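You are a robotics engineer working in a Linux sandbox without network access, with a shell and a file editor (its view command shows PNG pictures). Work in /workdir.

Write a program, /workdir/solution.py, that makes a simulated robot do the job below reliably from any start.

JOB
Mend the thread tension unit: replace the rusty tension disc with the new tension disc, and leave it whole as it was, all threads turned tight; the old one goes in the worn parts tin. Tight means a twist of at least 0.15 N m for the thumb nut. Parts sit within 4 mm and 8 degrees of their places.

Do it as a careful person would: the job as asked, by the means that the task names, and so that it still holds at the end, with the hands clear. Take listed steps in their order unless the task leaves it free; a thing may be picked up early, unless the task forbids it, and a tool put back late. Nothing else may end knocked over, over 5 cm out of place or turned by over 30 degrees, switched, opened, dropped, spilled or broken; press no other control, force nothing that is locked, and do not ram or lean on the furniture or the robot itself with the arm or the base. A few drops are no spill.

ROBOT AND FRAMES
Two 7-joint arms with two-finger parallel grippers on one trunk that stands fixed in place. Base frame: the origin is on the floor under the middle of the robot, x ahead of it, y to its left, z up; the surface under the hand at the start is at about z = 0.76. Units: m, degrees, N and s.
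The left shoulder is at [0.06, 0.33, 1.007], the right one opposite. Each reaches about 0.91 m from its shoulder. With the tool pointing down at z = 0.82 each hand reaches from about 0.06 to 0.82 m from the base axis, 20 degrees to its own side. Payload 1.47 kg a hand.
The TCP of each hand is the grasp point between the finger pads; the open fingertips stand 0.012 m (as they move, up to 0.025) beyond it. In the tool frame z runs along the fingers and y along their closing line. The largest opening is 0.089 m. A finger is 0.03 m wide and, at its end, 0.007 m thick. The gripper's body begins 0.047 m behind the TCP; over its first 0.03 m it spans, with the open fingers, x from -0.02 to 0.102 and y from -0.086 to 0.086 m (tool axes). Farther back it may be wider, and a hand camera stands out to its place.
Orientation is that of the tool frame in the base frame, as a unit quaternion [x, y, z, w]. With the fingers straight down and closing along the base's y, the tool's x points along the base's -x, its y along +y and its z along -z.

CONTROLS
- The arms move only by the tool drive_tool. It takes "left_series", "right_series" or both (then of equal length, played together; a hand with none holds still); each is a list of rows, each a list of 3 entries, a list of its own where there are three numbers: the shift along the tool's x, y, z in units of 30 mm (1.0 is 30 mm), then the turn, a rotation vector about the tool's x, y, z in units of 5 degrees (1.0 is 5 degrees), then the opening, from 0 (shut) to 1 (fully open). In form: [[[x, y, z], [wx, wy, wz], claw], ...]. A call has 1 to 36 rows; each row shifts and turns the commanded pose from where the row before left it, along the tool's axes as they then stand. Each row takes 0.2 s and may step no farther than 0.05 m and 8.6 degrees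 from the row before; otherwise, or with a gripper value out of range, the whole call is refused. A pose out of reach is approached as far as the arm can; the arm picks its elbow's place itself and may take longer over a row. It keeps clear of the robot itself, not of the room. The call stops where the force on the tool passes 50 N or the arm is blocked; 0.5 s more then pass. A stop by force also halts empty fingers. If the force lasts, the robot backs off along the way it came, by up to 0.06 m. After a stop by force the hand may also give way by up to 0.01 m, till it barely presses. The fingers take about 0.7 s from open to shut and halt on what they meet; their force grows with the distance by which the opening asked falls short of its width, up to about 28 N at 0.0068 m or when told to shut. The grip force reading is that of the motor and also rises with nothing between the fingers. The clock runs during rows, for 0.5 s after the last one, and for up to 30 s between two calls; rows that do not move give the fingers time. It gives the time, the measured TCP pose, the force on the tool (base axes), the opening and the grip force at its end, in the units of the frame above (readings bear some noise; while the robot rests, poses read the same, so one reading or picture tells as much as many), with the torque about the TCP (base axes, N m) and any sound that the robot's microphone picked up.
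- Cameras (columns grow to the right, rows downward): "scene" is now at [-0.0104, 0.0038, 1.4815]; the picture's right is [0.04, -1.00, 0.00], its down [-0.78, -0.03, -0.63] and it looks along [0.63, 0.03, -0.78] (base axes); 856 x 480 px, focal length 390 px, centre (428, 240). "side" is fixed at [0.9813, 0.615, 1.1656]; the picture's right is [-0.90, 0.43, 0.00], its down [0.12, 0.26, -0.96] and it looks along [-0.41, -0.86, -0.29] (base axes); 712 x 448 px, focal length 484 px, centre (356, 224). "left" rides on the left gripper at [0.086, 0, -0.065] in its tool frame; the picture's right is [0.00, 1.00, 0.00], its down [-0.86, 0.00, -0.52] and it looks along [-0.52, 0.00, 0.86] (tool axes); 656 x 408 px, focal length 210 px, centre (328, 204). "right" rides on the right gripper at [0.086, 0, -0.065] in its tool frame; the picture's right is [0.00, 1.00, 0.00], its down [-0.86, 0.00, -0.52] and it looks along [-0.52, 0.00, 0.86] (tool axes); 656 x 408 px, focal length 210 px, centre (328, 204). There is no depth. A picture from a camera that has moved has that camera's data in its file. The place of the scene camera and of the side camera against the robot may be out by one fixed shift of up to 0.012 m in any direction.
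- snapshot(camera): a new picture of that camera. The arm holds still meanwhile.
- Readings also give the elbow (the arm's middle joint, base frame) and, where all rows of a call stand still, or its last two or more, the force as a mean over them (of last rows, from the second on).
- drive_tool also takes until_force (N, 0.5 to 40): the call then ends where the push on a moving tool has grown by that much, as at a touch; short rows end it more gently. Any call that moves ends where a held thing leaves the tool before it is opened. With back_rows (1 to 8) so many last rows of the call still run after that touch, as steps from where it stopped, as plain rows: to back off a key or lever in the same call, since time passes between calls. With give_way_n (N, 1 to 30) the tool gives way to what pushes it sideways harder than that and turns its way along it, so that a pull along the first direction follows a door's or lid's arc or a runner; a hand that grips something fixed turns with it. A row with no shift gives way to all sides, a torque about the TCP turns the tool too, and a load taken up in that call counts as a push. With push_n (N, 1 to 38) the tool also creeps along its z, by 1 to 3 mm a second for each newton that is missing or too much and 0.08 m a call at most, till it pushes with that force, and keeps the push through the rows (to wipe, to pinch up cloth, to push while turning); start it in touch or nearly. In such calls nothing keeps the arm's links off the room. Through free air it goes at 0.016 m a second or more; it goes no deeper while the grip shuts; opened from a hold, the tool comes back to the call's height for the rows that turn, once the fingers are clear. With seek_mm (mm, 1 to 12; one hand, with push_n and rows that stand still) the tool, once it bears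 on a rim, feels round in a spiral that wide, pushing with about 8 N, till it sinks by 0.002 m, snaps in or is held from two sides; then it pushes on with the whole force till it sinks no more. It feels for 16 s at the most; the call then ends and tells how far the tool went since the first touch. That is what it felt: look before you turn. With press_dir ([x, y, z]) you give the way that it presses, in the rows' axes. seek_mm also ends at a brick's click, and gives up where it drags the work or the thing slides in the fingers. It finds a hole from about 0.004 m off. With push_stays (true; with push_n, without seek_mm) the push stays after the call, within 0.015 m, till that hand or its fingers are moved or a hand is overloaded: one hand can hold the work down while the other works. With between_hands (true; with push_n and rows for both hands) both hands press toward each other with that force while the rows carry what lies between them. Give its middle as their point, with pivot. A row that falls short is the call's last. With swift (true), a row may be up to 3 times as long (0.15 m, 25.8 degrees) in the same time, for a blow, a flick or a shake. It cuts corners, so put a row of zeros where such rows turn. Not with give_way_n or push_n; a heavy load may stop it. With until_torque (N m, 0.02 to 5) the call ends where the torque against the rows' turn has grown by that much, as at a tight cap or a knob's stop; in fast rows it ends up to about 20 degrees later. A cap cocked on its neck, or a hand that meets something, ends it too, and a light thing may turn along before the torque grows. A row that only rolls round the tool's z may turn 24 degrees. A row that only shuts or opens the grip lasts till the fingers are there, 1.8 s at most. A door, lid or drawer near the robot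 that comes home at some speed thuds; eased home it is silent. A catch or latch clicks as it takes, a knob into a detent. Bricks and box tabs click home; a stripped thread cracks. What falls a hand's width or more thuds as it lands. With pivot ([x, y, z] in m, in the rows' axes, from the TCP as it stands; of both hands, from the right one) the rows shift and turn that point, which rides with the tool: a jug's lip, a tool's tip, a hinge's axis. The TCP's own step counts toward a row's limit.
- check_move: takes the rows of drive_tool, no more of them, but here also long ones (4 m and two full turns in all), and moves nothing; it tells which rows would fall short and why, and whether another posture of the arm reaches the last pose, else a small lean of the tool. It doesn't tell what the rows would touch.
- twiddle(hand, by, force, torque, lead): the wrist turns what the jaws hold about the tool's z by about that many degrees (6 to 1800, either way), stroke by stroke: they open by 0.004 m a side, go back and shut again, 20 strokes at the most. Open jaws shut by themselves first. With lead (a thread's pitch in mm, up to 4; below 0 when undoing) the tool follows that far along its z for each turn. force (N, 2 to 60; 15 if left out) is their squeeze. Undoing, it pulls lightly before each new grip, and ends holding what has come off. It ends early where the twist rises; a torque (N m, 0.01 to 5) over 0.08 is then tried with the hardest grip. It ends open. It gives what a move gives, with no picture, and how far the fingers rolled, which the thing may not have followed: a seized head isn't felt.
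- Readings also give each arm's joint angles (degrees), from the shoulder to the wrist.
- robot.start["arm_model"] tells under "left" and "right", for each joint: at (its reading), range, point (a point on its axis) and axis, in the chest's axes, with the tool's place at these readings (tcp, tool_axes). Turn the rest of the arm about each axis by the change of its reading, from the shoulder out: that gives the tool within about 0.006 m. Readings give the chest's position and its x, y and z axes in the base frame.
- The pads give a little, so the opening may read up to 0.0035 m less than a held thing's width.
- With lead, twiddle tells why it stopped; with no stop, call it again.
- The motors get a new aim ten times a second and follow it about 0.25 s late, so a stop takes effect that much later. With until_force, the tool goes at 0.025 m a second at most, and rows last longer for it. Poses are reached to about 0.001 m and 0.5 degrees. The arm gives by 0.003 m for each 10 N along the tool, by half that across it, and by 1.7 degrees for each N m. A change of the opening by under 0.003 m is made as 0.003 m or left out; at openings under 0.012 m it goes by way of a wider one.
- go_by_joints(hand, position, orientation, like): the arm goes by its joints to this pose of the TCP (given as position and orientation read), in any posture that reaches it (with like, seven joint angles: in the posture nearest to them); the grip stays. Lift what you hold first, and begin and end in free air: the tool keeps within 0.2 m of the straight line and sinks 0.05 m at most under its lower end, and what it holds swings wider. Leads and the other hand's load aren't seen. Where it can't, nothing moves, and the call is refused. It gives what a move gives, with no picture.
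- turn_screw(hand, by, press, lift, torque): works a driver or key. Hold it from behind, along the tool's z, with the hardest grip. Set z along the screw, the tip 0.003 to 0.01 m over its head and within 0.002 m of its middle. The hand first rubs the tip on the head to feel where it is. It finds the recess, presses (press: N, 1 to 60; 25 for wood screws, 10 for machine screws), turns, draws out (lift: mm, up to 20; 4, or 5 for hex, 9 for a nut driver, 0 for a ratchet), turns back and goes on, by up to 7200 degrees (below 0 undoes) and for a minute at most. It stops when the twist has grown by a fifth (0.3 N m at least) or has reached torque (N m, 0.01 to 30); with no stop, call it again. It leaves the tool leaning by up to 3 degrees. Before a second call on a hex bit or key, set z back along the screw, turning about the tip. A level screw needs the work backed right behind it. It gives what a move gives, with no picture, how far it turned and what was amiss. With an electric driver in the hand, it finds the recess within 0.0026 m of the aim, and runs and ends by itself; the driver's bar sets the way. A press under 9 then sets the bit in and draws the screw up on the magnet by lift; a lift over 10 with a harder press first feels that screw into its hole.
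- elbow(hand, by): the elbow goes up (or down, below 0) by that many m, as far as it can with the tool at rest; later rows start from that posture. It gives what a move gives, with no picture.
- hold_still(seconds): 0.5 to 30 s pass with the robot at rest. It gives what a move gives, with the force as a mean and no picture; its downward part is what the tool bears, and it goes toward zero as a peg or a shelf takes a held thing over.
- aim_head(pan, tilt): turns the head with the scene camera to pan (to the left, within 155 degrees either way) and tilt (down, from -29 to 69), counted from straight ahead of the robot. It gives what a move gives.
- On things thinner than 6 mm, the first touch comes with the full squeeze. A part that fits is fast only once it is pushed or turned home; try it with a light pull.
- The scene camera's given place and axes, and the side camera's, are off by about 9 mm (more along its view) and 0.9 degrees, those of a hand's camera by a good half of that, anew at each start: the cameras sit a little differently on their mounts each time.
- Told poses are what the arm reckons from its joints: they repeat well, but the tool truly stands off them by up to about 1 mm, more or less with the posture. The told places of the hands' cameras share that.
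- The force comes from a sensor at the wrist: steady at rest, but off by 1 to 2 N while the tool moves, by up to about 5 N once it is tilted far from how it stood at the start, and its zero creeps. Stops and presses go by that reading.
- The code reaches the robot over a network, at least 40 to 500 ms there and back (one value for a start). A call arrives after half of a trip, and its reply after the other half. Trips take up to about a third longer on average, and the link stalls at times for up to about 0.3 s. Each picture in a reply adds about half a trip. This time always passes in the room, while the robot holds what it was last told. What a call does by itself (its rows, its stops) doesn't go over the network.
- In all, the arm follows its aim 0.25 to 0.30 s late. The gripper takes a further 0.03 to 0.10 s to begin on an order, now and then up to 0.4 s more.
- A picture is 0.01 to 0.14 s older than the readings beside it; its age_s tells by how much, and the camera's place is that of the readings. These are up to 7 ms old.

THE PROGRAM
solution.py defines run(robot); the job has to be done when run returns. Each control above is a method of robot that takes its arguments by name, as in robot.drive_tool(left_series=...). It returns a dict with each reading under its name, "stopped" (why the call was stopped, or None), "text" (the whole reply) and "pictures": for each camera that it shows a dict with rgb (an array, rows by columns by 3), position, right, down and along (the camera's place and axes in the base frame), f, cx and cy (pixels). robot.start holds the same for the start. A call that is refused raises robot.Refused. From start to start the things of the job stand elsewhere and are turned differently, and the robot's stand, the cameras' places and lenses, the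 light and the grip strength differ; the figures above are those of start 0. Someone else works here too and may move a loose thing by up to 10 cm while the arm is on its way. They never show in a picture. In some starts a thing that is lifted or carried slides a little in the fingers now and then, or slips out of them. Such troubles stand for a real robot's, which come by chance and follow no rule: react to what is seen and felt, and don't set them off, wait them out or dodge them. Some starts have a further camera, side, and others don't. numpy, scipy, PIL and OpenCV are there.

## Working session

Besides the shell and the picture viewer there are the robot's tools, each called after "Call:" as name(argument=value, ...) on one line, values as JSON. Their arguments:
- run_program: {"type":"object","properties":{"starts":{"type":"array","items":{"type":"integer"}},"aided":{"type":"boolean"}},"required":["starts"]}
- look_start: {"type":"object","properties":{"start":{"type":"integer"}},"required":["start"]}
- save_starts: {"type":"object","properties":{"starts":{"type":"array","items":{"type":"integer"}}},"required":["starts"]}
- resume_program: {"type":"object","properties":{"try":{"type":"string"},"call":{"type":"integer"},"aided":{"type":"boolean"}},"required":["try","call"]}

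Start 0 reads:
time_s: 0.0
left_position: [0.4526, 0.0969, 1.0208]
left_orientation: [0.0, 1.0, 0.0, 0.0]
left_ft_force: [0.0, 0.0, 0.0]
left_wrist_torque: [0.0, 0.0, 0.0]
left_gripper_width: 0.0887
left_gripper_force: 0.0
left_joint angles: [27.3, -4.1, 3.3, 112.7, 0.2, 71.5, -149.5]
left_elbow: [0.086, 0.3129, 1.3029]
right_position: [0.4364, -0.2808, 1.0389]
right_orientation: [0.001, 1.0, 0.0, -0.001]
right_ft_force: [0.0, 0.0, 0.0]
right_wrist_torque: [0.0, 0.0, 0.0]
right_gripper_width: 0.0887
right_gripper_force: 0.1
right_joint angles: [87.1, -46.9, -56.3, 121.6, -37.3, 89.3, -138.0]
right_elbow: [0.094, -0.5262, 1.2289]
chest position: [0.0, 0.0001, 1.007]
chest axes: [[1.0, -0.0002, 0.0], [0.0002, 1.0, 0.0], [0.0, 0.0, 1.0]]
head pan, tilt: [2.3, 51.0]
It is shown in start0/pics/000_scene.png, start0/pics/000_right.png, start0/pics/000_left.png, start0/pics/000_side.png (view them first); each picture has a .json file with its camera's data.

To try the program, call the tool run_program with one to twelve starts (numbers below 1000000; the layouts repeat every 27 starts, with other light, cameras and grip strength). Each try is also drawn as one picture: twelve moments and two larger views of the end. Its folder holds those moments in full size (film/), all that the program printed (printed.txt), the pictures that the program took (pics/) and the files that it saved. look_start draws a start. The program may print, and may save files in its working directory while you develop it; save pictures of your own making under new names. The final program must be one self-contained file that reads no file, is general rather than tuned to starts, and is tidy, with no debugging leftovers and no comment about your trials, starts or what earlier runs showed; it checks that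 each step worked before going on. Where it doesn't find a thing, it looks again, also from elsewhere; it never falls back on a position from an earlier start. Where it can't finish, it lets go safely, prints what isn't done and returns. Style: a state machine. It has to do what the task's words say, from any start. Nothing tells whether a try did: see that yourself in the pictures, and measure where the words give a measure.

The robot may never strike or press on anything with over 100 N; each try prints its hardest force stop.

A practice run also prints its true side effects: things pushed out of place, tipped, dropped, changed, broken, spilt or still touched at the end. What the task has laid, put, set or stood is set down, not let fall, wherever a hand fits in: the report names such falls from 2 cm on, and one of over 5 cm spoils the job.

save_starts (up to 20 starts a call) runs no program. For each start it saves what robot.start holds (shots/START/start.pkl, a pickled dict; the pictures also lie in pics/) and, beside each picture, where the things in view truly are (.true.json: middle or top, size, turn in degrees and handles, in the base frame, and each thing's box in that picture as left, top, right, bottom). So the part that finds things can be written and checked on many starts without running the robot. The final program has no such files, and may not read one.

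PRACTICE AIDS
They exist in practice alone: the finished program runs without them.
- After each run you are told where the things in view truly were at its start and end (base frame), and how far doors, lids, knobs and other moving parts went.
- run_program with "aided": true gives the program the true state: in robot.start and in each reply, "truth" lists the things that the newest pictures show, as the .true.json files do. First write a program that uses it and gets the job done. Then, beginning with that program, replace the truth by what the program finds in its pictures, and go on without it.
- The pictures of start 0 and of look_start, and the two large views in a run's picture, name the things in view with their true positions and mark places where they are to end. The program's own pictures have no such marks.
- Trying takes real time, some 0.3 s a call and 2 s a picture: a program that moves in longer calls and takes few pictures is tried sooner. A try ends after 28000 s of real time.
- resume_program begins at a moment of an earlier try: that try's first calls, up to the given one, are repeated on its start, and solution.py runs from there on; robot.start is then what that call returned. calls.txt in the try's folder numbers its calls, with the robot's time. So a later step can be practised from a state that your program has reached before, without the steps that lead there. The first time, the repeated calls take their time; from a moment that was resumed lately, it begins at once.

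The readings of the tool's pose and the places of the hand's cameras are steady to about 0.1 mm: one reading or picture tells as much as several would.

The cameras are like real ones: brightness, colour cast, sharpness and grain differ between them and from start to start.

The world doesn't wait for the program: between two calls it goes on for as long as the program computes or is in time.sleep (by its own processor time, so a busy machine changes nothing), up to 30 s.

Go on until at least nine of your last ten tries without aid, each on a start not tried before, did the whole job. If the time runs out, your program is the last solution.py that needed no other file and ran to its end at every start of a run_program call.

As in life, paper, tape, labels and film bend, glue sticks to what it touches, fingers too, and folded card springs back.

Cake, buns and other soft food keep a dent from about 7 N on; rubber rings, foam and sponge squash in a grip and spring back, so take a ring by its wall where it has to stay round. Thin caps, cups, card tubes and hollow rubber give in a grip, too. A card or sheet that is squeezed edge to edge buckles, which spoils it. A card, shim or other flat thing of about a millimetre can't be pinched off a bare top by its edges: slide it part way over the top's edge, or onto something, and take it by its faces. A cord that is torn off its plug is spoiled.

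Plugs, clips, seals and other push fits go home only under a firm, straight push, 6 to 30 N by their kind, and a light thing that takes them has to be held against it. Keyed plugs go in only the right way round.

```bash
cd /workdir; ls -laR . | head -50; for f in start0/pics/*.json; do echo $f; cat $f; echo; done; nproc; free -g; python3 -V
```

```text
.:
total 16
drwxr-xr-x  4 agent agent 4096 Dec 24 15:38 .
drwxr-xr-x 22 root  root  4096 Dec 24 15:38 ..
drwxr-xr-x  2 agent agent 4096 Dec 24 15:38 pics
drwxr-xr-x  3 agent agent 4096 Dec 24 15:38 start0

./pics:
total 8
drwxr-xr-x 2 agent agent 4096 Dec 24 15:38 .
drwxr-xr-x 4 agent agent 4096 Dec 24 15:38 ..

./start0:
total 12
drwxr-xr-x 3 agent agent 4096 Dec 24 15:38 .
drwxr-xr-x 4 agent agent 4096 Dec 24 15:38 ..
drwxr-xr-x 2 agent agent 4096 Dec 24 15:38 pics

./start0/pics:
total 1684
drwxr-xr-x 2 agent agent   4096 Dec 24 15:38 .
drwxr-xr-x 3 agent agent   4096 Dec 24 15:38 ..
-rw-r--r-- 1 agent agent    192 Jan  1  1970 000_left.json
-rw-r--r-- 1 agent agent 371096 Jan  1  1970 000_left.png
-rw-r--r-- 1 agent agent    197 Jan  1  1970 000_right.json
-rw-r--r-- 1 agent agent 333665 Jan  1  1970 000_right.png
-rw-r--r-- 1 agent agent    198 Jan  1  1970 000_scene.json
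-rw-r--r-- 1 agent agent 580905 Jan  1  1970 000_scene.png
-rw-r--r-- 1 agent agent    196 Jan  1  1970 000_side.json
-rw-r--r-- 1 agent agent 407695 Jan  1  1970 000_side.png
start0/pics/000_left.json
{"position": [0.3663, 0.0978, 1.0854], "right": [0.0, 1.0, 0.0002], "down": [0.8562, -0.0001, 0.5165], "along": [0.5165, 0.0001, -0.8562], "f": 209.8, "cx": 328.0, "cy": 204.0, "age_s": 0.029}
start0/pics/000_right.json
{"position": [0.3501, -0.2805, 1.1037], "right": [0.0013, 1.0, 0.0003], "down": [0.8574, -0.0013, 0.5146], "along": [0.5146, -0.0005, -0.8574], "f": 209.8, "cx": 328.0, "cy": 204.0, "age_s": 0.029}
start0/pics/000_scene.json
{"position": [-0.0104, 0.0038, 1.4815], "right": [0.0407, -0.9992, 0.0], "down": [-0.7767, -0.0317, -0.629], "along": [0.6285, 0.0256, -0.7774], "f": 390.2, "cx": 428.0, "cy": 240.0, "age_s": 0.022}
start0/pics/000_side.json
{"position": [0.9813, 0.615, 1.1656], "right": [-0.904, 0.4276, 0.0], "down": [0.1245, 0.2631, -0.9567], "along": [-0.4091, -0.8648, -0.2911], "f": 484.5, "cx": 356.0, "cy": 224.0, "age_s": 0.099}
2
               total        used        free      shared  buff/cache   available
Mem:               3           0           3           0           0           3
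Swap:              0           0           0
Python 3.13.15
```

View /workdir/start0/pics/000_scene.png

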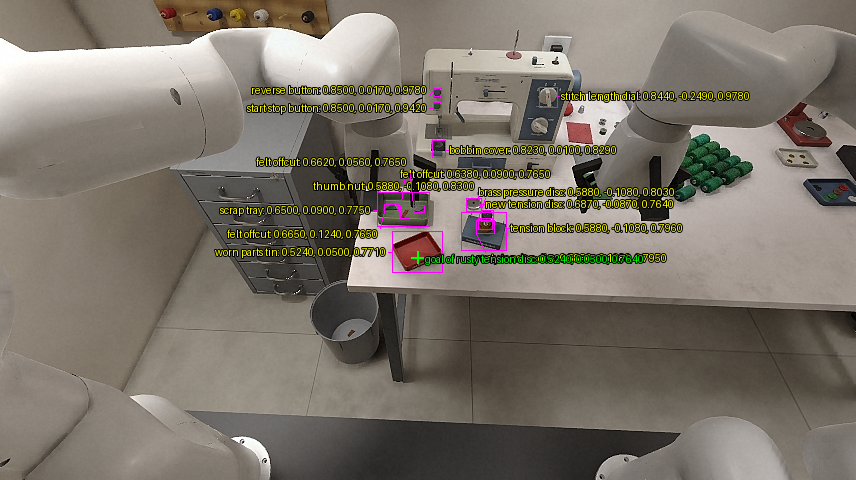

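View /workdir/start0/pics/000_right.png

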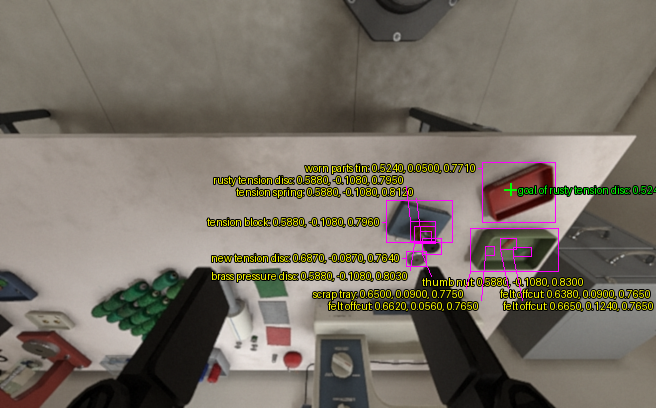

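View /workdir/start0/pics/000_left.png

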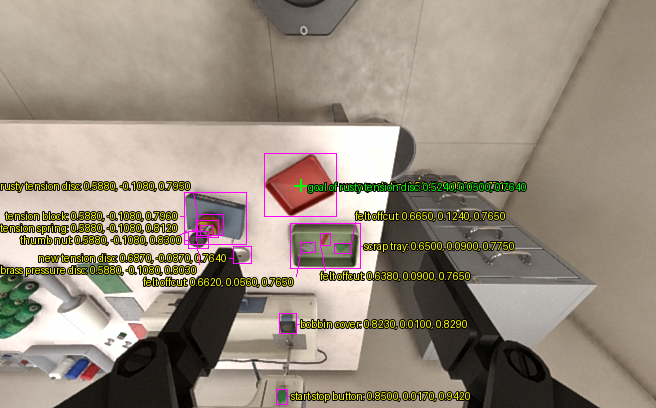

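View /workdir/start0/pics/000_side.png

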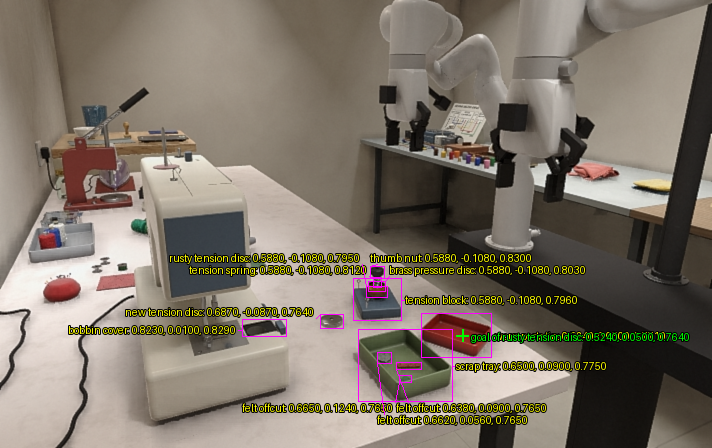

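Call:
save_starts(starts=[0,1,2,3,4,5,6,7,8,9,10,11,12,13,14,15,16,17,18,19])

```text
shots/0: start.pkl, pics/000_scene.true.json, pics/000_right.true.json, pics/000_left.true.json, pics/000_side.true.json
shots/1: start.pkl, pics/000_scene.true.json, pics/000_right.true.json, pics/000_left.true.json, pics/000_side.true.json
shots/2: start.pkl, pics/000_scene.true.json, pics/000_right.true.json, pics/000_left.true.json, pics/000_side.true.json
shots/3: start.pkl, pics/000_scene.true.json, pics/000_right.true.json, pics/000_left.true.json, pics/000_side.true.json
shots/4: start.pkl, pics/000_scene.true.json, pics/000_right.true.json, pics/000_left.true.json, pics/000_side.true.json
shots/5: start.pkl, pics/000_scene.true.json, pics/000_right.true.json, pics/000_left.true.json, pics/000_side.true.json
shots/6: start.pkl, pics/000_scene.true.json, pics/000_right.true.json, pics/000_left.true.json, pics/000_side.true.json
shots/7: start.pkl, pics/000_scene.true.json, pics/000_right.true.json, pics/000_left.true.json, pics/000_side.true.json
shots/8: start.pkl, pics/000_scene.true.json, pics/000_right.true.json, pics/000_left.true.json, pics/000_side.true.json
shots/9: start.pkl, pics/000_scene.true.json, pics/000_right.true.json, pics/000_left.true.json, pics/000_side.true.json
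shots/10: start.pkl, pics/000_scene.true.json, pics/000_right.true.json, pics/000_left.true.json, pics/000_side.true.json
shots/11: start.pkl, pics/000_scene.true.json, pics/000_right.true.json, pics/000_left.true.json, pics/000_side.true.json
shots/12: start.pkl, pics/000_scene.true.json, pics/000_right.true.json, pics/000_left.true.json, pics/000_side.true.json
shots/13: start.pkl, pics/000_scene.true.json, pics/000_right.true.json, pics/000_left.true.json, pics/000_side.true.json
shots/14: start.pkl, pics/000_scene.true.json, pics/000_right.true.json, pics/000_left.true.json, pics/000_side.true.json
shots/15: start.pkl, pics/000_scene.true.json, pics/000_right.true.json, pics/000_left.true.json, pics/000_side.true.json
shots/16: start.pkl, pics/000_scene.true.json, pics/000_right.true.json, pics/000_left.true.json, pics/000_side.true.json
shots/17: start.pkl, pics/000_scene.true.json, pics/000_right.true.json, pics/000_left.true.json, pics/000_side.true.json
shots/18: start.pkl, pics/000_scene.true.json, pics/000_right.true.json, pics/000_left.true.json, pics/000_side.true.json
shots/19: start.pkl, pics/000_scene.true.json, pics/000_right.true.json, pics/000_left.true.json, pics/000_side.true.json
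```

```bash
cd /workdir; ls shots/0 shots/0/pics; cat shots/0/pics/000_scene.true.json; echo; python3 -c "
import pickle
s=pickle.load(open('shots/0/start.pkl','rb'))
for k,v in s.items():
    if k=='pictures':
        for c,p in v.items():
            print(c,{kk:(vv if kk!='rgb' else vv.shape) for kk,vv in p.items()})
    else: print(k,repr(v))
"
```

```text
shots/0:
pics
start.pkl

shots/0/pics:
000_left.json
000_left.png
000_left.true.json
000_right.json
000_right.png
000_right.true.json
000_scene.json
000_scene.png
000_scene.true.json
000_side.json
000_side.png
000_side.true.json
{"time_s": 0.0, "things": [{"name": "tension block", "centre": [0.588, -0.108, 0.796], "size": [0.096, 0.072, 0.072], "yaw": -106.0, "tilt": 0, "foot_top_z": [0.76, 0.832], "box": [461, 212, 506, 250]}, {"name": "new tension disc", "centre": [0.687, -0.087, 0.764], "size": [0.04, 0.04, 0.008], "yaw": -167.0, "tilt": 0, "foot_top_z": [0.76, 0.768], "box": [466, 198, 481, 211]}, {"name": "brass pressure disc", "centre": [0.588, -0.108, 0.803], "size": [0.032, 0.032, 0.008], "yaw": -106.0, "tilt": 0, "foot_top_z": [0.799, 0.807], "box": [478, 218, 492, 229]}, {"name": "tension spring", "centre": [0.588, -0.108, 0.812], "size": [0.014, 0.014, 0.021], "yaw": -106.0, "tilt": 0, "foot_top_z": [0.802, 0.823]}, {"name": "thumb nut", "centre": [0.588, -0.108, 0.83], "size": [0.026, 0.026, 0.015], "yaw": -106.0, "tilt": 0, "foot_top_z": [0.823, 0.838], "box": [481, 210, 493, 221]}, {"name": "rusty tension disc", "centre": [0.588, -0.108, 0.795], "size": [0.04, 0.04, 0.008], "yaw": -106.0, "tilt": 0, "foot_top_z": [0.791, 0.799], "box": [476, 220, 494, 233]}, {"name": "worn parts tin", "top": [0.524, 0.05, 0.764], "size": [0.086, 0.066], "yaw": -59.0}, {"name": "worn parts tin", "centre": [0.524, 0.05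, 0.771], "size": [0.095, 0.075, 0.022], "yaw": -59.0, "tilt": 0, "foot_top_z": [0.76, 0.782], "box": [392, 231, 442, 272]}, {"name": "felt offcut", "centre": [0.638, 0.09, 0.765], "size": [0.038, 0.01, 0.003], "yaw": -20.0, "tilt": 0, "foot_top_z": [0.764, 0.767], "box": [400, 209, 409, 218]}, {"name": "scrap tray", "centre": [0.65, 0.09, 0.775], "size": [0.125, 0.09, 0.03], "yaw": -90.0, "tilt": 0, "foot_top_z": [0.76, 0.79], "box": [377, 192, 429, 226]}, {"name": "felt offcut", "centre": [0.665, 0.124, 0.765], "size": [0.034, 0.024, 0.003], "yaw": -90.0, "tilt": 0, "foot_top_z": [0.764, 0.767], "box": [384, 204, 398, 211]}, {"name": "felt offcut", "centre": [0.662, 0.056, 0.765], "size": [0.024, 0.022, 0.003], "yaw": 50.0, "tilt": 0, "foot_top_z": [0.764, 0.767], "box": [413, 205, 424, 212]}, {"name": "reverse button", "centre": [0.85, 0.017, 0.978], "moves": "slides", "axis": [1.0, 0.0, 0.0], "now": -0.0, "shut_open": [0.0, 0.003], "box": [433, 88, 441, 96]}, {"name": "start stop button", "centre": [0.85, 0.017, 0.942], "moves": "slides", "axis": [1.0, 0.0, 0.0], "now": -0.0, "shut_open": [0.0, 0.003], "box": [433, 102, 441, 109]}, {"name": "stitch length dial", "centre": [0.844, -0.249, 0.978], "handles": [[0.837, -0.249, 0.978]], "moves": "turns", "axis": [1.0, 0.0, 0.0], "pivot": [0.851, -0.249, 0.978], "now": -20.0, "shut_open": [-60.0, 60.0], "box": [539, 87, 557, 107]}, {"name": "bobbin cover", "centre": [0.823, 0.01, 0.829], "handles": [[0.806, 0.01, 0.826]], "moves": "slides", "axis": [-1.0, 0.0, 0.0], "now": 0.0, "shut_open": [0.0, 0.034], "box": [432, 140, 445, 157]}]}
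stopped None
text 'time_s: 0.0\nleft_position: [0.4526, 0.0969, 1.0208]\nleft_orientation: [0.0, 1.0, 0.0, 0.0]\nleft_ft_force: [0.0, 0.0, 0.0]\nleft_wrist_torque: [0.0, 0.0, 0.0]\nleft_gripper_width: 0.0887\nleft_gripper_force: 0.0\nleft_joint angles: [27.3, -4.1, 3.3, 112.7, 0.2, 71.5, -149.5]\nleft_elbow: [0.086, 0.3129, 1.3029]\nright_position: [0.4364, -0.2808, 1.0389]\nright_orientation: [0.001, 1.0, 0.0, -0.001]\nright_ft_force: [0.0, 0.0, 0.0]\nright_wrist_torque: [0.0, 0.0, 0.0]\nright_gripper_width: 0.0887\nright_gripper_force: 0.1\nright_joint angles: [87.1, -46.9, -56.3, 121.6, -37.3, 89.3, -138.0]\nright_elbow: [0.094, -0.5262, 1.2289]\nchest position: [0.0, 0.0001, 1.007]\nchest axes: [[1.0, -0.0002, 0.0], [0.0002, 1.0, 0.0], [0.0, 0.0, 1.0]]\nhead pan, tilt: [2.3, 51.0]'
time_s 0.0
left_position [0.4526, 0.0969, 1.0208]
left_orientation [0.0, 1.0, 0.0, 0.0]
left_ft_force [0.0, 0.0, 0.0]
left_wrist_torque [0.0, 0.0, 0.0]
left_gripper_width 0.0887
left_gripper_force 0.0
left_joint angles [27.3, -4.1, 3.3, 112.7, 0.2, 71.5, -149.5]
left_elbow [0.086, 0.3129, 1.3029]
right_position [0.4364, -0.2808, 1.0389]
right_orientation [0.001, 1.0, 0.0, -0.001]
right_ft_force [0.0, 0.0, 0.0]
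right_wrist_torque [0.0, 0.0, 0.0]
right_gripper_width 0.0887
right_gripper_force 0.1
right_joint angles [87.1, -46.9, -56.3, 121.6, -37.3, 89.3, -138.0]
right_elbow [0.094, -0.5262, 1.2289]
chest position [0.0, 0.0001, 1.007]
chest axes [[1.0, -0.0002, 0.0], [0.0002, 1.0, 0.0], [0.0, 0.0, 1.0]]
head pan, tilt [2.3, 51.0]
scene {'position': array([-0.0104,  0.0038,  1.4815]), 'right': array([ 0.0407, -0.9992,  0.    ]), 'down': array([-0.7767, -0.0317, -0.629 ]), 'along': array([ 0.6285,  0.0256, -0.7774]), 'f': 390.2, 'cx': 428.0, 'cy': 240.0, 'age_s': 0.022, 'rgb': (480, 856, 3)}
right {'position': array([ 0.3501, -0.2805,  1.1037]), 'right': array([1.3e-03, 1.0e+00, 3.0e-04]), 'down': array([ 0.8574, -0.0013,  0.5146]), 'along': array([ 5.146e-01, -5.000e-04, -8.574e-01]), 'f': 209.8, 'cx': 328.0, 'cy': 204.0, 'age_s': 0.029, 'rgb': (408, 656, 3)}
left {'position': array([0.3663, 0.0978, 1.0854]), 'right': array([0.e+00, 1.e+00, 2.e-04]), 'down': array([ 8.562e-01, -1.000e-04,  5.165e-01]), 'along': array([ 5.165e-01,  1.000e-04, -8.562e-01]), 'f': 209.8, 'cx': 328.0, 'cy': 204.0, 'age_s': 0.029, 'rgb': (408, 656, 3)}
side {'position': array([0.9813, 0.615 , 1.1656]), 'right': array([-0.904 ,  0.4276,  0.    ]), 'down': array([ 0.1245,  0.2631, -0.9567]), 'along': array([-0.4091, -0.8648, -0.2911]), 'f': 484.5, 'cx': 356.0, 'cy': 224.0, 'age_s': 0.099, 'rgb': (448, 712, 3)}
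arm_model {'left': {'at': [27.27, -4.14, 3.3, 112.66, 0.24, 71.49, -149.52], 'range': [[-175.0, 175.0], [-116.0, 118.0], [-175.0, 175.0], [-3.0, 181.0], [-175.0, 175.0], [-95.0, 178.0], [-175.0, 175.0]], 'point': [[0.06, 0.33, 0.0], [0.06, 0.33, 0.0], [0.0412, 0.3397, 0.2922], [0.0863, 0.3131, 0.296], [0.3872, 0.1355, 0.2607], [0.3872, 0.1355, 0.2607], [0.4527, 0.097, 0.1637]], 'axis': [[0.0, 0.0, -1.0], [0.4581, 0.8889, 0.0], [0.0642, -0.0331, -0.9974], [0.5085, 0.8611, 0.0042], [-0.8172, 0.481, 0.3176], [0.5073, 0.8618, 0.0002], [0.0, -0.0003, 1.0]], 'slides': [False, False, False, False, False, False, False], 'tcp': [0.4527, 0.097, 0.0139], 'tool_axes': [[-1.0, 0.0001, 0.0], [0.0001, 1.0, 0.0003], [0.0, 0.0003, -1.0]]}, 'right': {'at': [87.07, -46.87, -56.27, 121.6, -37.27, 89.34, -137.96], 'range': [[-175.0, 175.0], [-116.0, 118.0], [-175.0, 175.0], [-3.0, 181.0], [-175.0, 175.0], [-95.0, 178.0], [-175.0, 175.0]], 'point': [[0.06, -0.33, 0.0], [0.06, -0.33, 0.0], [0.0491, -0.5435, 0.2003], [0.0937, -0.5259, 0.2216], [0.3804, -0.3313, 0.2787], [0.3804, -0.3313, 0.2787], [0.4367, -0.2805, 0.1816]], 'axis': [[0.0, 0.0, 1.0], [-0.9987, 0.0511, 0.0], [-0.0373, -0.7288, 0.6837], [-0.5255, 0.5962, 0.6069], [0.7435, 0.6686, -0.013], [-0.6686, 0.7436, 0.0017], [-0.0023, 0.0003, -1.0]], 'slides': [False, False, False, False, False, False, False], 'tcp': [0.4364, -0.2804, 0.0318], 'tool_axes': [[-1.0, 0.0014, 0.0023], [0.0014, 1.0, 0.0003], [-0.0023, 0.0003, -1.0]]}}
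```

Call:
save_starts(starts=[20,21,22,23,24,25,26,27,28,29,30,31,32,33,34,35,36,37,38,39])

```text
shots/20: start.pkl, pics/000_scene.true.json, pics/000_right.true.json, pics/000_left.true.json, pics/000_side.true.json
shots/21: start.pkl, pics/000_scene.true.json, pics/000_right.true.json, pics/000_left.true.json, pics/000_side.true.json
shots/22: start.pkl, pics/000_scene.true.json, pics/000_right.true.json, pics/000_left.true.json, pics/000_side.true.json
shots/23: start.pkl, pics/000_scene.true.json, pics/000_right.true.json, pics/000_left.true.json, pics/000_side.true.json
shots/24: start.pkl, pics/000_scene.true.json, pics/000_right.true.json, pics/000_left.true.json, pics/000_side.true.json
shots/25: start.pkl, pics/000_scene.true.json, pics/000_right.true.json, pics/000_left.true.json, pics/000_side.true.json
shots/26: start.pkl, pics/000_scene.true.json, pics/000_right.true.json, pics/000_left.true.json, pics/000_side.true.json
shots/27: start.pkl, pics/000_scene.true.json, pics/000_right.true.json, pics/000_left.true.json, pics/000_side.true.json
shots/28: start.pkl, pics/000_scene.true.json, pics/000_right.true.json, pics/000_left.true.json, pics/000_side.true.json
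shots/29: start.pkl, pics/000_scene.true.json, pics/000_right.true.json, pics/000_left.true.json, pics/000_side.true.json
shots/30: start.pkl, pics/000_scene.true.json, pics/000_right.true.json, pics/000_left.true.json, pics/000_side.true.json
shots/31: start.pkl, pics/000_scene.true.json, pics/000_right.true.json, pics/000_left.true.json, pics/000_side.true.json
shots/32: start.pkl, pics/000_scene.true.json, pics/000_right.true.json, pics/000_left.true.json, pics/000_side.true.json
shots/33: start.pkl, pics/000_scene.true.json, pics/000_right.true.json, pics/000_left.true.json, pics/000_side.true.json
shots/34: start.pkl, pics/000_scene.true.json, pics/000_right.true.json, pics/000_left.true.json, pics/000_side.true.json
shots/35: start.pkl, pics/000_scene.true.json, pics/000_right.true.json, pics/000_left.true.json, pics/000_side.true.json
shots/36: start.pkl, pics/000_scene.true.json, pics/000_right.true.json, pics/000_left.true.json, pics/000_side.true.json
shots/37: start.pkl, pics/000_scene.true.json, pics/000_right.true.json, pics/000_left.true.json, pics/000_side.true.json
shots/38: start.pkl, pics/000_scene.true.json, pics/000_right.true.json, pics/000_left.true.json, pics/000_side.true.json
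shots/39: start.pkl, pics/000_scene.true.json, pics/000_right.true.json, pics/000_left.true.json, pics/000_side.true.json
```

```bash
cd /workdir; cat > summ.py <<'E'
import json,pickle,glob,os
for s in range(40):
    st=pickle.load(open(f'shots/{s}/start.pkl','rb'))
    th={}
    for c in ['scene','left','right','side']:
        p=f'shots/{s}/pics/000_{c}.true.json'
        if os.path.exists(p):
            for t in json.load(open(p))['things']:
                if 'centre' in t: th.setdefault(t['name'],t)
    print(s,list(st['pictures']),st['left_position'],st['right_position'],st['head pan, tilt'],st['pictures']['scene']['position'], st['chest position'])
    for n,t in th.items():
        if n in('felt offcut','reverse button','start stop button','stitch length dial'):continue
        print('    ',n,t['centre'],t.get('size'),t.get('yaw'),t.get('foot_top_z'))
E
python3 summ.py | head -150
```

```text
0 ['scene', 'right', 'left', 'side'] [0.4526, 0.0969, 1.0208] [0.4364, -0.2808, 1.0389] [2.3, 51.0] [-0.0104  0.0038  1.4815] [0.0, 0.0001, 1.007]
     tension block [0.588, -0.108, 0.796] [0.096, 0.072, 0.072] -106.0 [0.76, 0.832]
     new tension disc [0.687, -0.087, 0.764] [0.04, 0.04, 0.008] -167.0 [0.76, 0.768]
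     brass pressure disc [0.588, -0.108, 0.803] [0.032, 0.032, 0.008] -106.0 [0.799, 0.807]
     tension spring [0.588, -0.108, 0.812] [0.014, 0.014, 0.021] -106.0 [0.802, 0.823]
     thumb nut [0.588, -0.108, 0.83] [0.026, 0.026, 0.015] -106.0 [0.823, 0.838]
     rusty tension disc [0.588, -0.108, 0.795] [0.04, 0.04, 0.008] -106.0 [0.791, 0.799]
     worn parts tin [0.524, 0.05, 0.771] [0.095, 0.075, 0.022] -59.0 [0.76, 0.782]
     scrap tray [0.65, 0.09, 0.775] [0.125, 0.09, 0.03] -90.0 [0.76, 0.79]
     bobbin cover [0.823, 0.01, 0.829] None None None
1 ['scene', 'right', 'left', 'side'] [0.3848, 0.073, 1.1109] [0.3535, -0.1687, 1.0943] [-10.8, 50.8] [-0.0117 -0.0172  1.4818] [0.0, 0.0, 1.007]
     tension block [0.644, -0.074, 0.796] [0.096, 0.072, 0.072] -134.0 [0.76, 0.832]
     new tension disc [0.538, -0.223, 0.764] [0.04, 0.04, 0.008] -114.0 [0.76, 0.768]
     brass pressure disc [0.644, -0.074, 0.803] [0.032, 0.032, 0.008] -134.0 [0.799, 0.807]
     tension spring [0.644, -0.074, 0.812] [0.014, 0.014, 0.021] -134.0 [0.802, 0.823]
     thumb nut [0.644, -0.074, 0.83] [0.026, 0.026, 0.015] -134.0 [0.823, 0.838]
     rusty tension disc [0.644, -0.074, 0.795] [0.04, 0.04, 0.008] -134.0 [0.791, 0.799]
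     worn parts tin [0.506, 0.06, 0.771] [0.095, 0.075, 0.022] -77.0 [0.76, 0.782]
     scrap tray [0.65, 0.09, 0.775] [0.125, 0.09, 0.03] -90.0 [0.76, 0.79]
2 ['scene', 'right', 'left', 'side'] [0.4533, 0.0916, 1.0342] [0.58, -0.3168, 1.0183] [-5.9, 47.1] [-0.006  -0.0099  1.488 ] [0.0, 0.0, 1.0069]
     tension block [0.713, -0.122, 0.796] [0.096, 0.072, 0.072] -127.0 [0.76, 0.832]
     new tension disc [0.601, -0.213, 0.764] [0.04, 0.04, 0.008] 129.0 [0.76, 0.768]
     brass pressure disc [0.713, -0.123, 0.803] [0.032, 0.032, 0.008] -127.0 [0.799, 0.807]
     tension spring [0.713, -0.123, 0.812] [0.014, 0.014, 0.021] -127.0 [0.802, 0.823]
     thumb nut [0.713, -0.122, 0.83] [0.026, 0.026, 0.015] -127.0 [0.823, 0.838]
     rusty tension disc [0.713, -0.123, 0.795] [0.04, 0.04, 0.008] -127.0 [0.791, 0.799]
     worn parts tin [0.583, -0.013, 0.771] [0.095, 0.075, 0.022] 67.0 [0.76, 0.782]
     felt patch [0.82, -0.365, 0.761] [0.072, 0.102, 0.003] -85.0 [0.76, 0.763]
     stitch pattern dial [0.894, -0.199, 0.895] None None None
     scrap tray [0.7, 0.14, 0.775] [0.125, 0.09, 0.03] -90.0 [0.76, 0.79]
     power switch [0.855, -0.189, 0.796] None None None
     lint roller [0.869, -0.454, 0.785] [0.214, 0.032, 0.032] 1.0 [0.769, 0.801]
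3 ['scene', 'right', 'left', 'side'] [0.4214, 0.1909, 1.022] [0.4368, -0.1529, 1.0079] [3.2, 47.6] [-0.0063  0.0054  1.4871] [0.0001, 0.0001, 1.0069]
     tension block [0.627, 0.043, 0.796] [0.096, 0.072, 0.072] -92.0 [0.76, 0.832]
     new tension disc [0.715, -0.219, 0.764] [0.04, 0.04, 0.008] 14.0 [0.76, 0.768]
     brass pressure disc [0.627, 0.043, 0.803] [0.032, 0.032, 0.008] -92.0 [0.799, 0.807]
     tension spring [0.627, 0.043, 0.812] [0.014, 0.014, 0.021] -92.0 [0.802, 0.823]
     thumb nut [0.627, 0.043, 0.83] [0.026, 0.026, 0.015] -92.0 [0.823, 0.838]
     rusty tension disc [0.627, 0.043, 0.795] [0.04, 0.04, 0.008] -92.0 [0.791, 0.799]
     scrap tray [0.75, 0.09, 0.775] [0.125, 0.09, 0.03] -90.0 [0.76, 0.79]
     worn parts tin [0.792, -0.068, 0.771] [0.095, 0.075, 0.022] 39.0 [0.76, 0.782]
4 ['scene', 'right', 'left', 'side'] [0.4297, 0.3061, 1.035] [0.3782, -0.1021, 1.0968] [14.2, 47.1] [-0.0085  0.0236  1.4879] [0.0, -0.0001, 1.0069]
     tension block [0.71, 0.08, 0.796] [0.096, 0.072, 0.072] -96.0 [0.76, 0.832]
     new tension disc [0.593, 0.071, 0.764] [0.04, 0.04, 0.008] -24.0 [0.76, 0.768]
     brass pressure disc [0.71, 0.08, 0.803] [0.032, 0.032, 0.008] -96.0 [0.799, 0.807]
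     tension spring [0.71, 0.08, 0.812] [0.014, 0.014, 0.021] -96.0 [0.802, 0.823]
     thumb nut [0.71, 0.08, 0.83] [0.026, 0.026, 0.015] -96.0 [0.823, 0.838]
     rusty tension disc [0.71, 0.08, 0.795] [0.04, 0.04, 0.008] -96.0 [0.791, 0.799]
     worn parts tin [0.552, 0.184, 0.771] [0.095, 0.075, 0.022] -96.0 [0.76, 0.782]
     scrap tray [0.7, 0.24, 0.775] [0.125, 0.09, 0.03] -90.0 [0.76, 0.79]
5 ['scene', 'right', 'left', 'side'] [0.374, 0.1163, 1.0676] [0.5743, -0.3252, 1.0251] [-3.4, 49.9] [-0.0091 -0.0055  1.4833] [0.0001, -0.0001, 1.007]
     tension block [0.659, -0.157, 0.796] [0.096, 0.072, 0.072] -93.0 [0.76, 0.832]
     new tension disc [0.506, -0.048, 0.764] [0.04, 0.04, 0.008] -29.0 [0.76, 0.768]
     brass pressure disc [0.659, -0.157, 0.803] [0.032, 0.032, 0.008] -93.0 [0.799, 0.807]
     tension spring [0.659, -0.157, 0.812] [0.014, 0.014, 0.021] -93.0 [0.802, 0.823]
     thumb nut [0.659, -0.157, 0.83] [0.026, 0.026, 0.015] -93.0 [0.823, 0.838]
     rusty tension disc [0.659, -0.157, 0.795] [0.04, 0.04, 0.008] -93.0 [0.791, 0.799]
     stitch pattern dial [0.844, -0.249, 0.895] None None None
     bobbin winder shaft [0.895, -0.26, 1.039] None None None
     worn parts tin [0.514, 0.085, 0.771] [0.095, 0.075, 0.022] -73.0 [0.76, 0.782]
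     handwheel [0.905, -0.319, 0.975] None None None
     bobbin winder lever [0.887, -0.208, 1.043] None None None
     power switch [0.805, -0.239, 0.796] None None None
     felt patch [0.77, -0.415, 0.761] [0.072, 0.102, 0.003] -85.0 [0.76, 0.763]
     speed slider [0.845, -0.1, 0.983] None None None
6 ['scene', 'right', 'left', 'side'] [0.463, 0.0034, 1.0908] [0.4596, -0.364, 1.0242] [-9.3, 47.5] [-0.0073 -0.0154  1.4872] [-0.0001, -0.0001, 1.0069]
     tension block [0.703, -0.281, 0.796] [0.096, 0.072, 0.072] -43.0 [0.76, 0.832]
     new tension disc [0.723, -0.102, 0.764] [0.04, 0.04, 0.008] -34.0 [0.76, 0.768]
     brass pressure disc [0.703, -0.281, 0.803] [0.032, 0.032, 0.008] -43.0 [0.799, 0.807]
     tension spring [0.703, -0.281, 0.812] [0.014, 0.014, 0.021] -43.0 [0.802, 0.823]
     thumb nut [0.703, -0.281, 0.83] [0.026, 0.026, 0.015] -43.0 [0.823, 0.838]
     rusty tension disc [0.703, -0.281, 0.795] [0.04, 0.04, 0.008] -43.0 [0.791, 0.799]
     worn parts tin [0.567, 0.031, 0.771] [0.095, 0.075, 0.022] -61.0 [0.76, 0.782]
     scrap tray [0.7, 0.09, 0.775] [0.125, 0.09, 0.03] -90.0 [0.76, 0.79]
     felt patch [0.82, -0.415, 0.761] [0.072, 0.102, 0.003] -85.0 [0.76, 0.763]
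7 ['scene', 'right', 'left', 'side'] [0.3643, 0.1434, 1.1044] [0.4066, -0.2216, 1.0722] [2.0, 52.6] [-0.0125  0.0031  1.4789] [-0.0001, -0.0001, 1.0069]
     tension block [0.542, -0.044, 0.796] [0.096, 0.072, 0.072] -103.0 [0.76, 0.832]
     new tension disc [0.491, -0.158, 0.764] [0.04, 0.04, 0.008] -112.0 [0.76, 0.768]
     brass pressure disc [0.542, -0.044, 0.803] [0.032, 0.032, 0.008] -103.0 [0.799, 0.807]
     tension spring [0.542, -0.044, 0.812] [0.014, 0.014, 0.021] -103.0 [0.802, 0.823]
     thumb nut [0.542, -0.044, 0.83] [0.026, 0.026, 0.015] -103.0 [0.823, 0.838]
     rusty tension disc [0.542, -0.044, 0.795] [0.04, 0.04, 0.008] -103.0 [0.791, 0.799]
     worn parts tin [0.472, 0.122, 0.771] [0.095, 0.075, 0.022] -102.0 [0.76, 0.782]
     scrap tray [0.6, 0.14, 0.775] [0.125, 0.09, 0.03] -90.0 [0.76, 0.79]
     stitch pattern dial [0.794, -0.199, 0.895] None None None
     speed slider [0.795, -0.05, 0.983] None None None
     bobbin winder lever [0.837, -0.158, 1.043] None None None
8 ['scene', 'right', 'left', 'side'] [0.3754, 0.113, 1.0862] [0.4093, -0.2162, 1.0285] [-10.7, 40.4] [-2.0000e-04 -1.9300e-02  1.4997e+00] [-0.0001, 0.0002, 1.007]
     tension block [0.582, -0.112, 0.796] [0.096, 0.072, 0.072] -100.0 [0.76, 0.832]
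     new tension disc [0.692, 0.076, 0.764] [0.04, 0.04, 0.008] -31.0 [0.76, 0.768]
     brass pressure disc [0.582, -0.112, 0.803] [0.032, 0.032, 0.008] -100.0 [0.799, 0.807]
     tension spring [0.582, -0.112, 0.812] [0.014, 0.014, 0.021] -100.0 [0.802, 0.823]
     thumb nut [0.582, -0.112, 0.83] [0.026, 0.026, 0.015] -100.0 [0.823, 0.838]
     rusty tension disc [0.582, -0.112, 0.795] [0.04, 0.04, 0.008] -100.0 [0.791, 0.799]
     worn parts tin [0.579, 0.215, 0.771] [0.095, 0.075, 0.022] -91.0 [0.76, 0.782]
9 ['scene', 'right', 'left', 'side'] [0.3998, 0.2335, 1.0514] [0.38, -0.0945, 1.1146] [8.7, 54.0] [-0.0152  0.0133  1.4768] [-0.0002, 0.0002, 1.0069]
     tension block [0.467, 0.091, 0.796] [0.096, 0.072, 0.072] -135.0 [0.76, 0.832]
     new tension disc [0.589, 0.104, 0.764] [0.04, 0.04, 0.008] -87.0 [0.76, 0.768]
     brass pressure disc [0.468, 0.091, 0.803] [0.032, 0.032, 0.008] -135.0 [0.799, 0.807]
     tension spring [0.468, 0.091, 0.812] [0.014, 0.014, 0.021] -135.0 [0.802, 0.823]
     thumb nut [0.467, 0.091, 0.83] [0.026, 0.026, 0.015] -135.0 [0.823, 0.838]
     rusty tension disc [0.468, 0.091, 0.795] [0.04, 0.04, 0.008] -135.0 [0.791, 0.799]
     worn parts tin [0.467, 0.24, 0.771] [0.095, 0.075, 0.022] -124.0 [0.76, 0.782]
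     scrap tray [0.6, 0.24, 0.775] [0.125, 0.09, 0.03] -90.0 [0.76, 0.79]
     speed slider [0.795, 0.05, 0.983] None None None
10 ['scene', 'right', 'left', 'side'] [0.3889, 0.0417, 1.0687] [0.3595, -0.2911, 1.101] [-11.6, 48.7] [-0.0093 -0.019   1.4852] [-0.0, 0.0002, 1.0069]
     tension block [0.6, -0.192, 0.796] [0.096, 0.072, 0.072] -75.0 [0.76, 0.832]
     new tension disc [0.705, -0.141, 0.764] [0.04, 0.04, 0.008] -129.0 [0.76, 0.768]
     brass pressure disc [0.6, -0.192, 0.803] [0.032, 0.032, 0.008] -75.0 [0.799, 0.807]
     tension spring [0.6, -0.192, 0.812] [0.014, 0.014, 0.021] -75.0 [0.802, 0.823]
     thumb nut [0.6, -0.192, 0.83] [0.026, 0.026, 0.015] -75.0 [0.823, 0.838]
     rusty tension disc [0.6, -0.192, 0.795] [0.04, 0.04, 0.008] -75.0 [0.791, 0.799]
     worn parts tin [0.56, -0.012, 0.771] [0.095, 0.075, 0.022] -111.0 [0.76, 0.782]
     scrap tray [0.7, 0.04, 0.775] [0.125, 0.09, 0.03] -90.0 [0.76, 0.79]
11 ['scene', 'right', 'left', 'side'] [0.443, 0.1336, 1.0296] [0.4064, -0.2216, 1.0478] [-5.6, 45.6] [-0.0042 -0.0095  1.4905] [-0.0001, -0.0001, 1.007]
     tension block [0.727, -0.141, 0.796] [0.096, 0.072, 0.072] -96.0 [0.76, 0.832]
     new tension disc [0.742, -0.301, 0.764] [0.04, 0.04, 0.008] -13.0 [0.76, 0.768]
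     brass pressure disc [0.727, -0.141, 0.803] [0.032, 0.032, 0.008] -96.0 [0.799, 0.807]
     tension spring [0.727, -0.141, 0.812] [0.014, 0.014, 0.021] -96.0 [0.802, 0.823]
     thumb nut [0.727, -0.141, 0.83] [0.026, 0.026, 0.015] -96.0 [0.823, 0.838]
     rusty tension disc [0.727, -0.141, 0.795] [0.04, 0.04, 0.008] -96.0 [0.791, 0.799]
     worn parts tin [0.612, 0.04, 0.771] [0.095, 0.075, 0.022] -69.0 [0.76, 0.782]
     scrap tray [0.75, 0.04, 0.775] [0.125, 0.09, 0.03] -90.0 [0.76, 0.79]
12 ['scene', 'right', 'left', 'side'] [0.3875, 0.2541, 1.0934] [0.4466, -0.121, 1.0464] [-6.2, 55.3] [-0.0166 -0.0093  1.4749] [-0.0002, 0.0001, 1.0071]
     tension block [0.609, 0.054, 0.796] [0.096, 0.072, 0.072] -119.0 [0.76, 0.832]
     new tension disc [0.528, -0.076, 0.764] [0.04, 0.04, 0.008] 121.0 [0.76, 0.768]
     brass pressure disc [0.609, 0.054, 0.803] [0.032, 0.032, 0.008] -119.0 [0.799, 0.807]
     tension spring [0.609, 0.054, 0.812] [0.014, 0.014, 0.021] -119.0 [0.802, 0.823]
     thumb nut [0.609, 0.054, 0.83] [0.026, 0.026, 0.015] -119.0 [0.823, 0.838]
     rusty tension disc [0.609, 0.054, 0.795] [0.04, 0.04, 0.008] -119.0 [0.791, 0.799]
     worn parts tin [0.467, 0.13, 0.771] [0.095, 0.075, 0.022] -75.0 [0.76, 0.782]
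     stitch pattern dial [0.794, -0.099, 0.895] None None None
     scrap tray [0.6, 0.24, 0.775] [0.125, 0.09, 0.03] -90.0 [0.76, 0.79]
     speed slider [0.795, 0.05, 0.983] None None None
     bobbin winder lever [0.837, -0.058, 1.043] None None None
     bobbin winder shaft [0.845, -0.11, 1.039] None None None
13 ['scene', 'right', 'left', 'side'] [0.4454, 0.126, 1.0548] [0.3805, -0.2624, 1.0719] [-9.3, 50.1] [-0.0105 -0.015   1.4829] [-0.0, 0.0003, 1.0069]
     tension block [0.578, -0.062, 0.796] [0.096, 0.072, 0.072] -116.0 [0.76, 0.832]
     new tension disc [0.587, -0.29, 0.764] [0.04, 0.04, 0.008] -94.0 [0.76, 0.768]
     brass pressure disc [0.578, -0.062, 0.803] [0.032, 0.032, 0.008] -116.0 [0.799, 0.807]
     tension spring [0.578, -0.062, 0.812] [0.014, 0.014, 0.021] -116.0 [0.802, 0.823]
     thumb nut [0.578, -0.062, 0.83] [0.026, 0.026, 0.015] -116.0 [0.823, 0.838]
     rusty tension disc [0.578, -0.062, 0.795] [0.04, 0.04, 0.008] -116.0 [0.791, 0.799]
     worn parts tin [0.577, 0.083, 0.771] [0.095, 0.075, 0.022] -116.0 [0.76, 0.782]
     scrap tray [0.7, 0.09, 0.775] [0.125, 0.09, 0.03] -90.0 [0.76, 0.79]
14 ['scene', 'right', 'left', 'side'] [0.3834, 0.0807, 1.1043] [0.4449, -0.3424, 1.0503] [1.0, 50.7] [-0.01    0.0017  1.482 ] [-0.0001, -0.0, 1.007]
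     tension block [0.629, -0.171, 0.796] [0.096, 0.072, 0.072] -137.0 [0.76, 0.832]
     new tension disc [0.754, -0.08, 0.764] [0.04, 0.04, 0.008] 116.0 [0.76, 0.768]
     brass pressure disc [0.629, -0.171, 0.803] [0.032, 0.032, 0.008] -137.0 [0.799, 0.807]
     tension spring [0.629, -0.171, 0.812] [0.014, 0.014, 0.021] -137.0 [0.802, 0.823]Traceback (most recent call last):
  File "/workdir/summ.py", line 13, in <module>
    print('    ',n,t['centre'],t.get('size'),t.get('yaw'),t.get('foot_top_z'))
    ~~~~~^^^^^^^^^^^^^^^^^^^^^^^^^^^^^^^^^^^^^^^^^^^^^^^^^^^^^^^^^^^^^^^^^^^^^
BrokenPipeError: [Errno 32] Broken pipe
```

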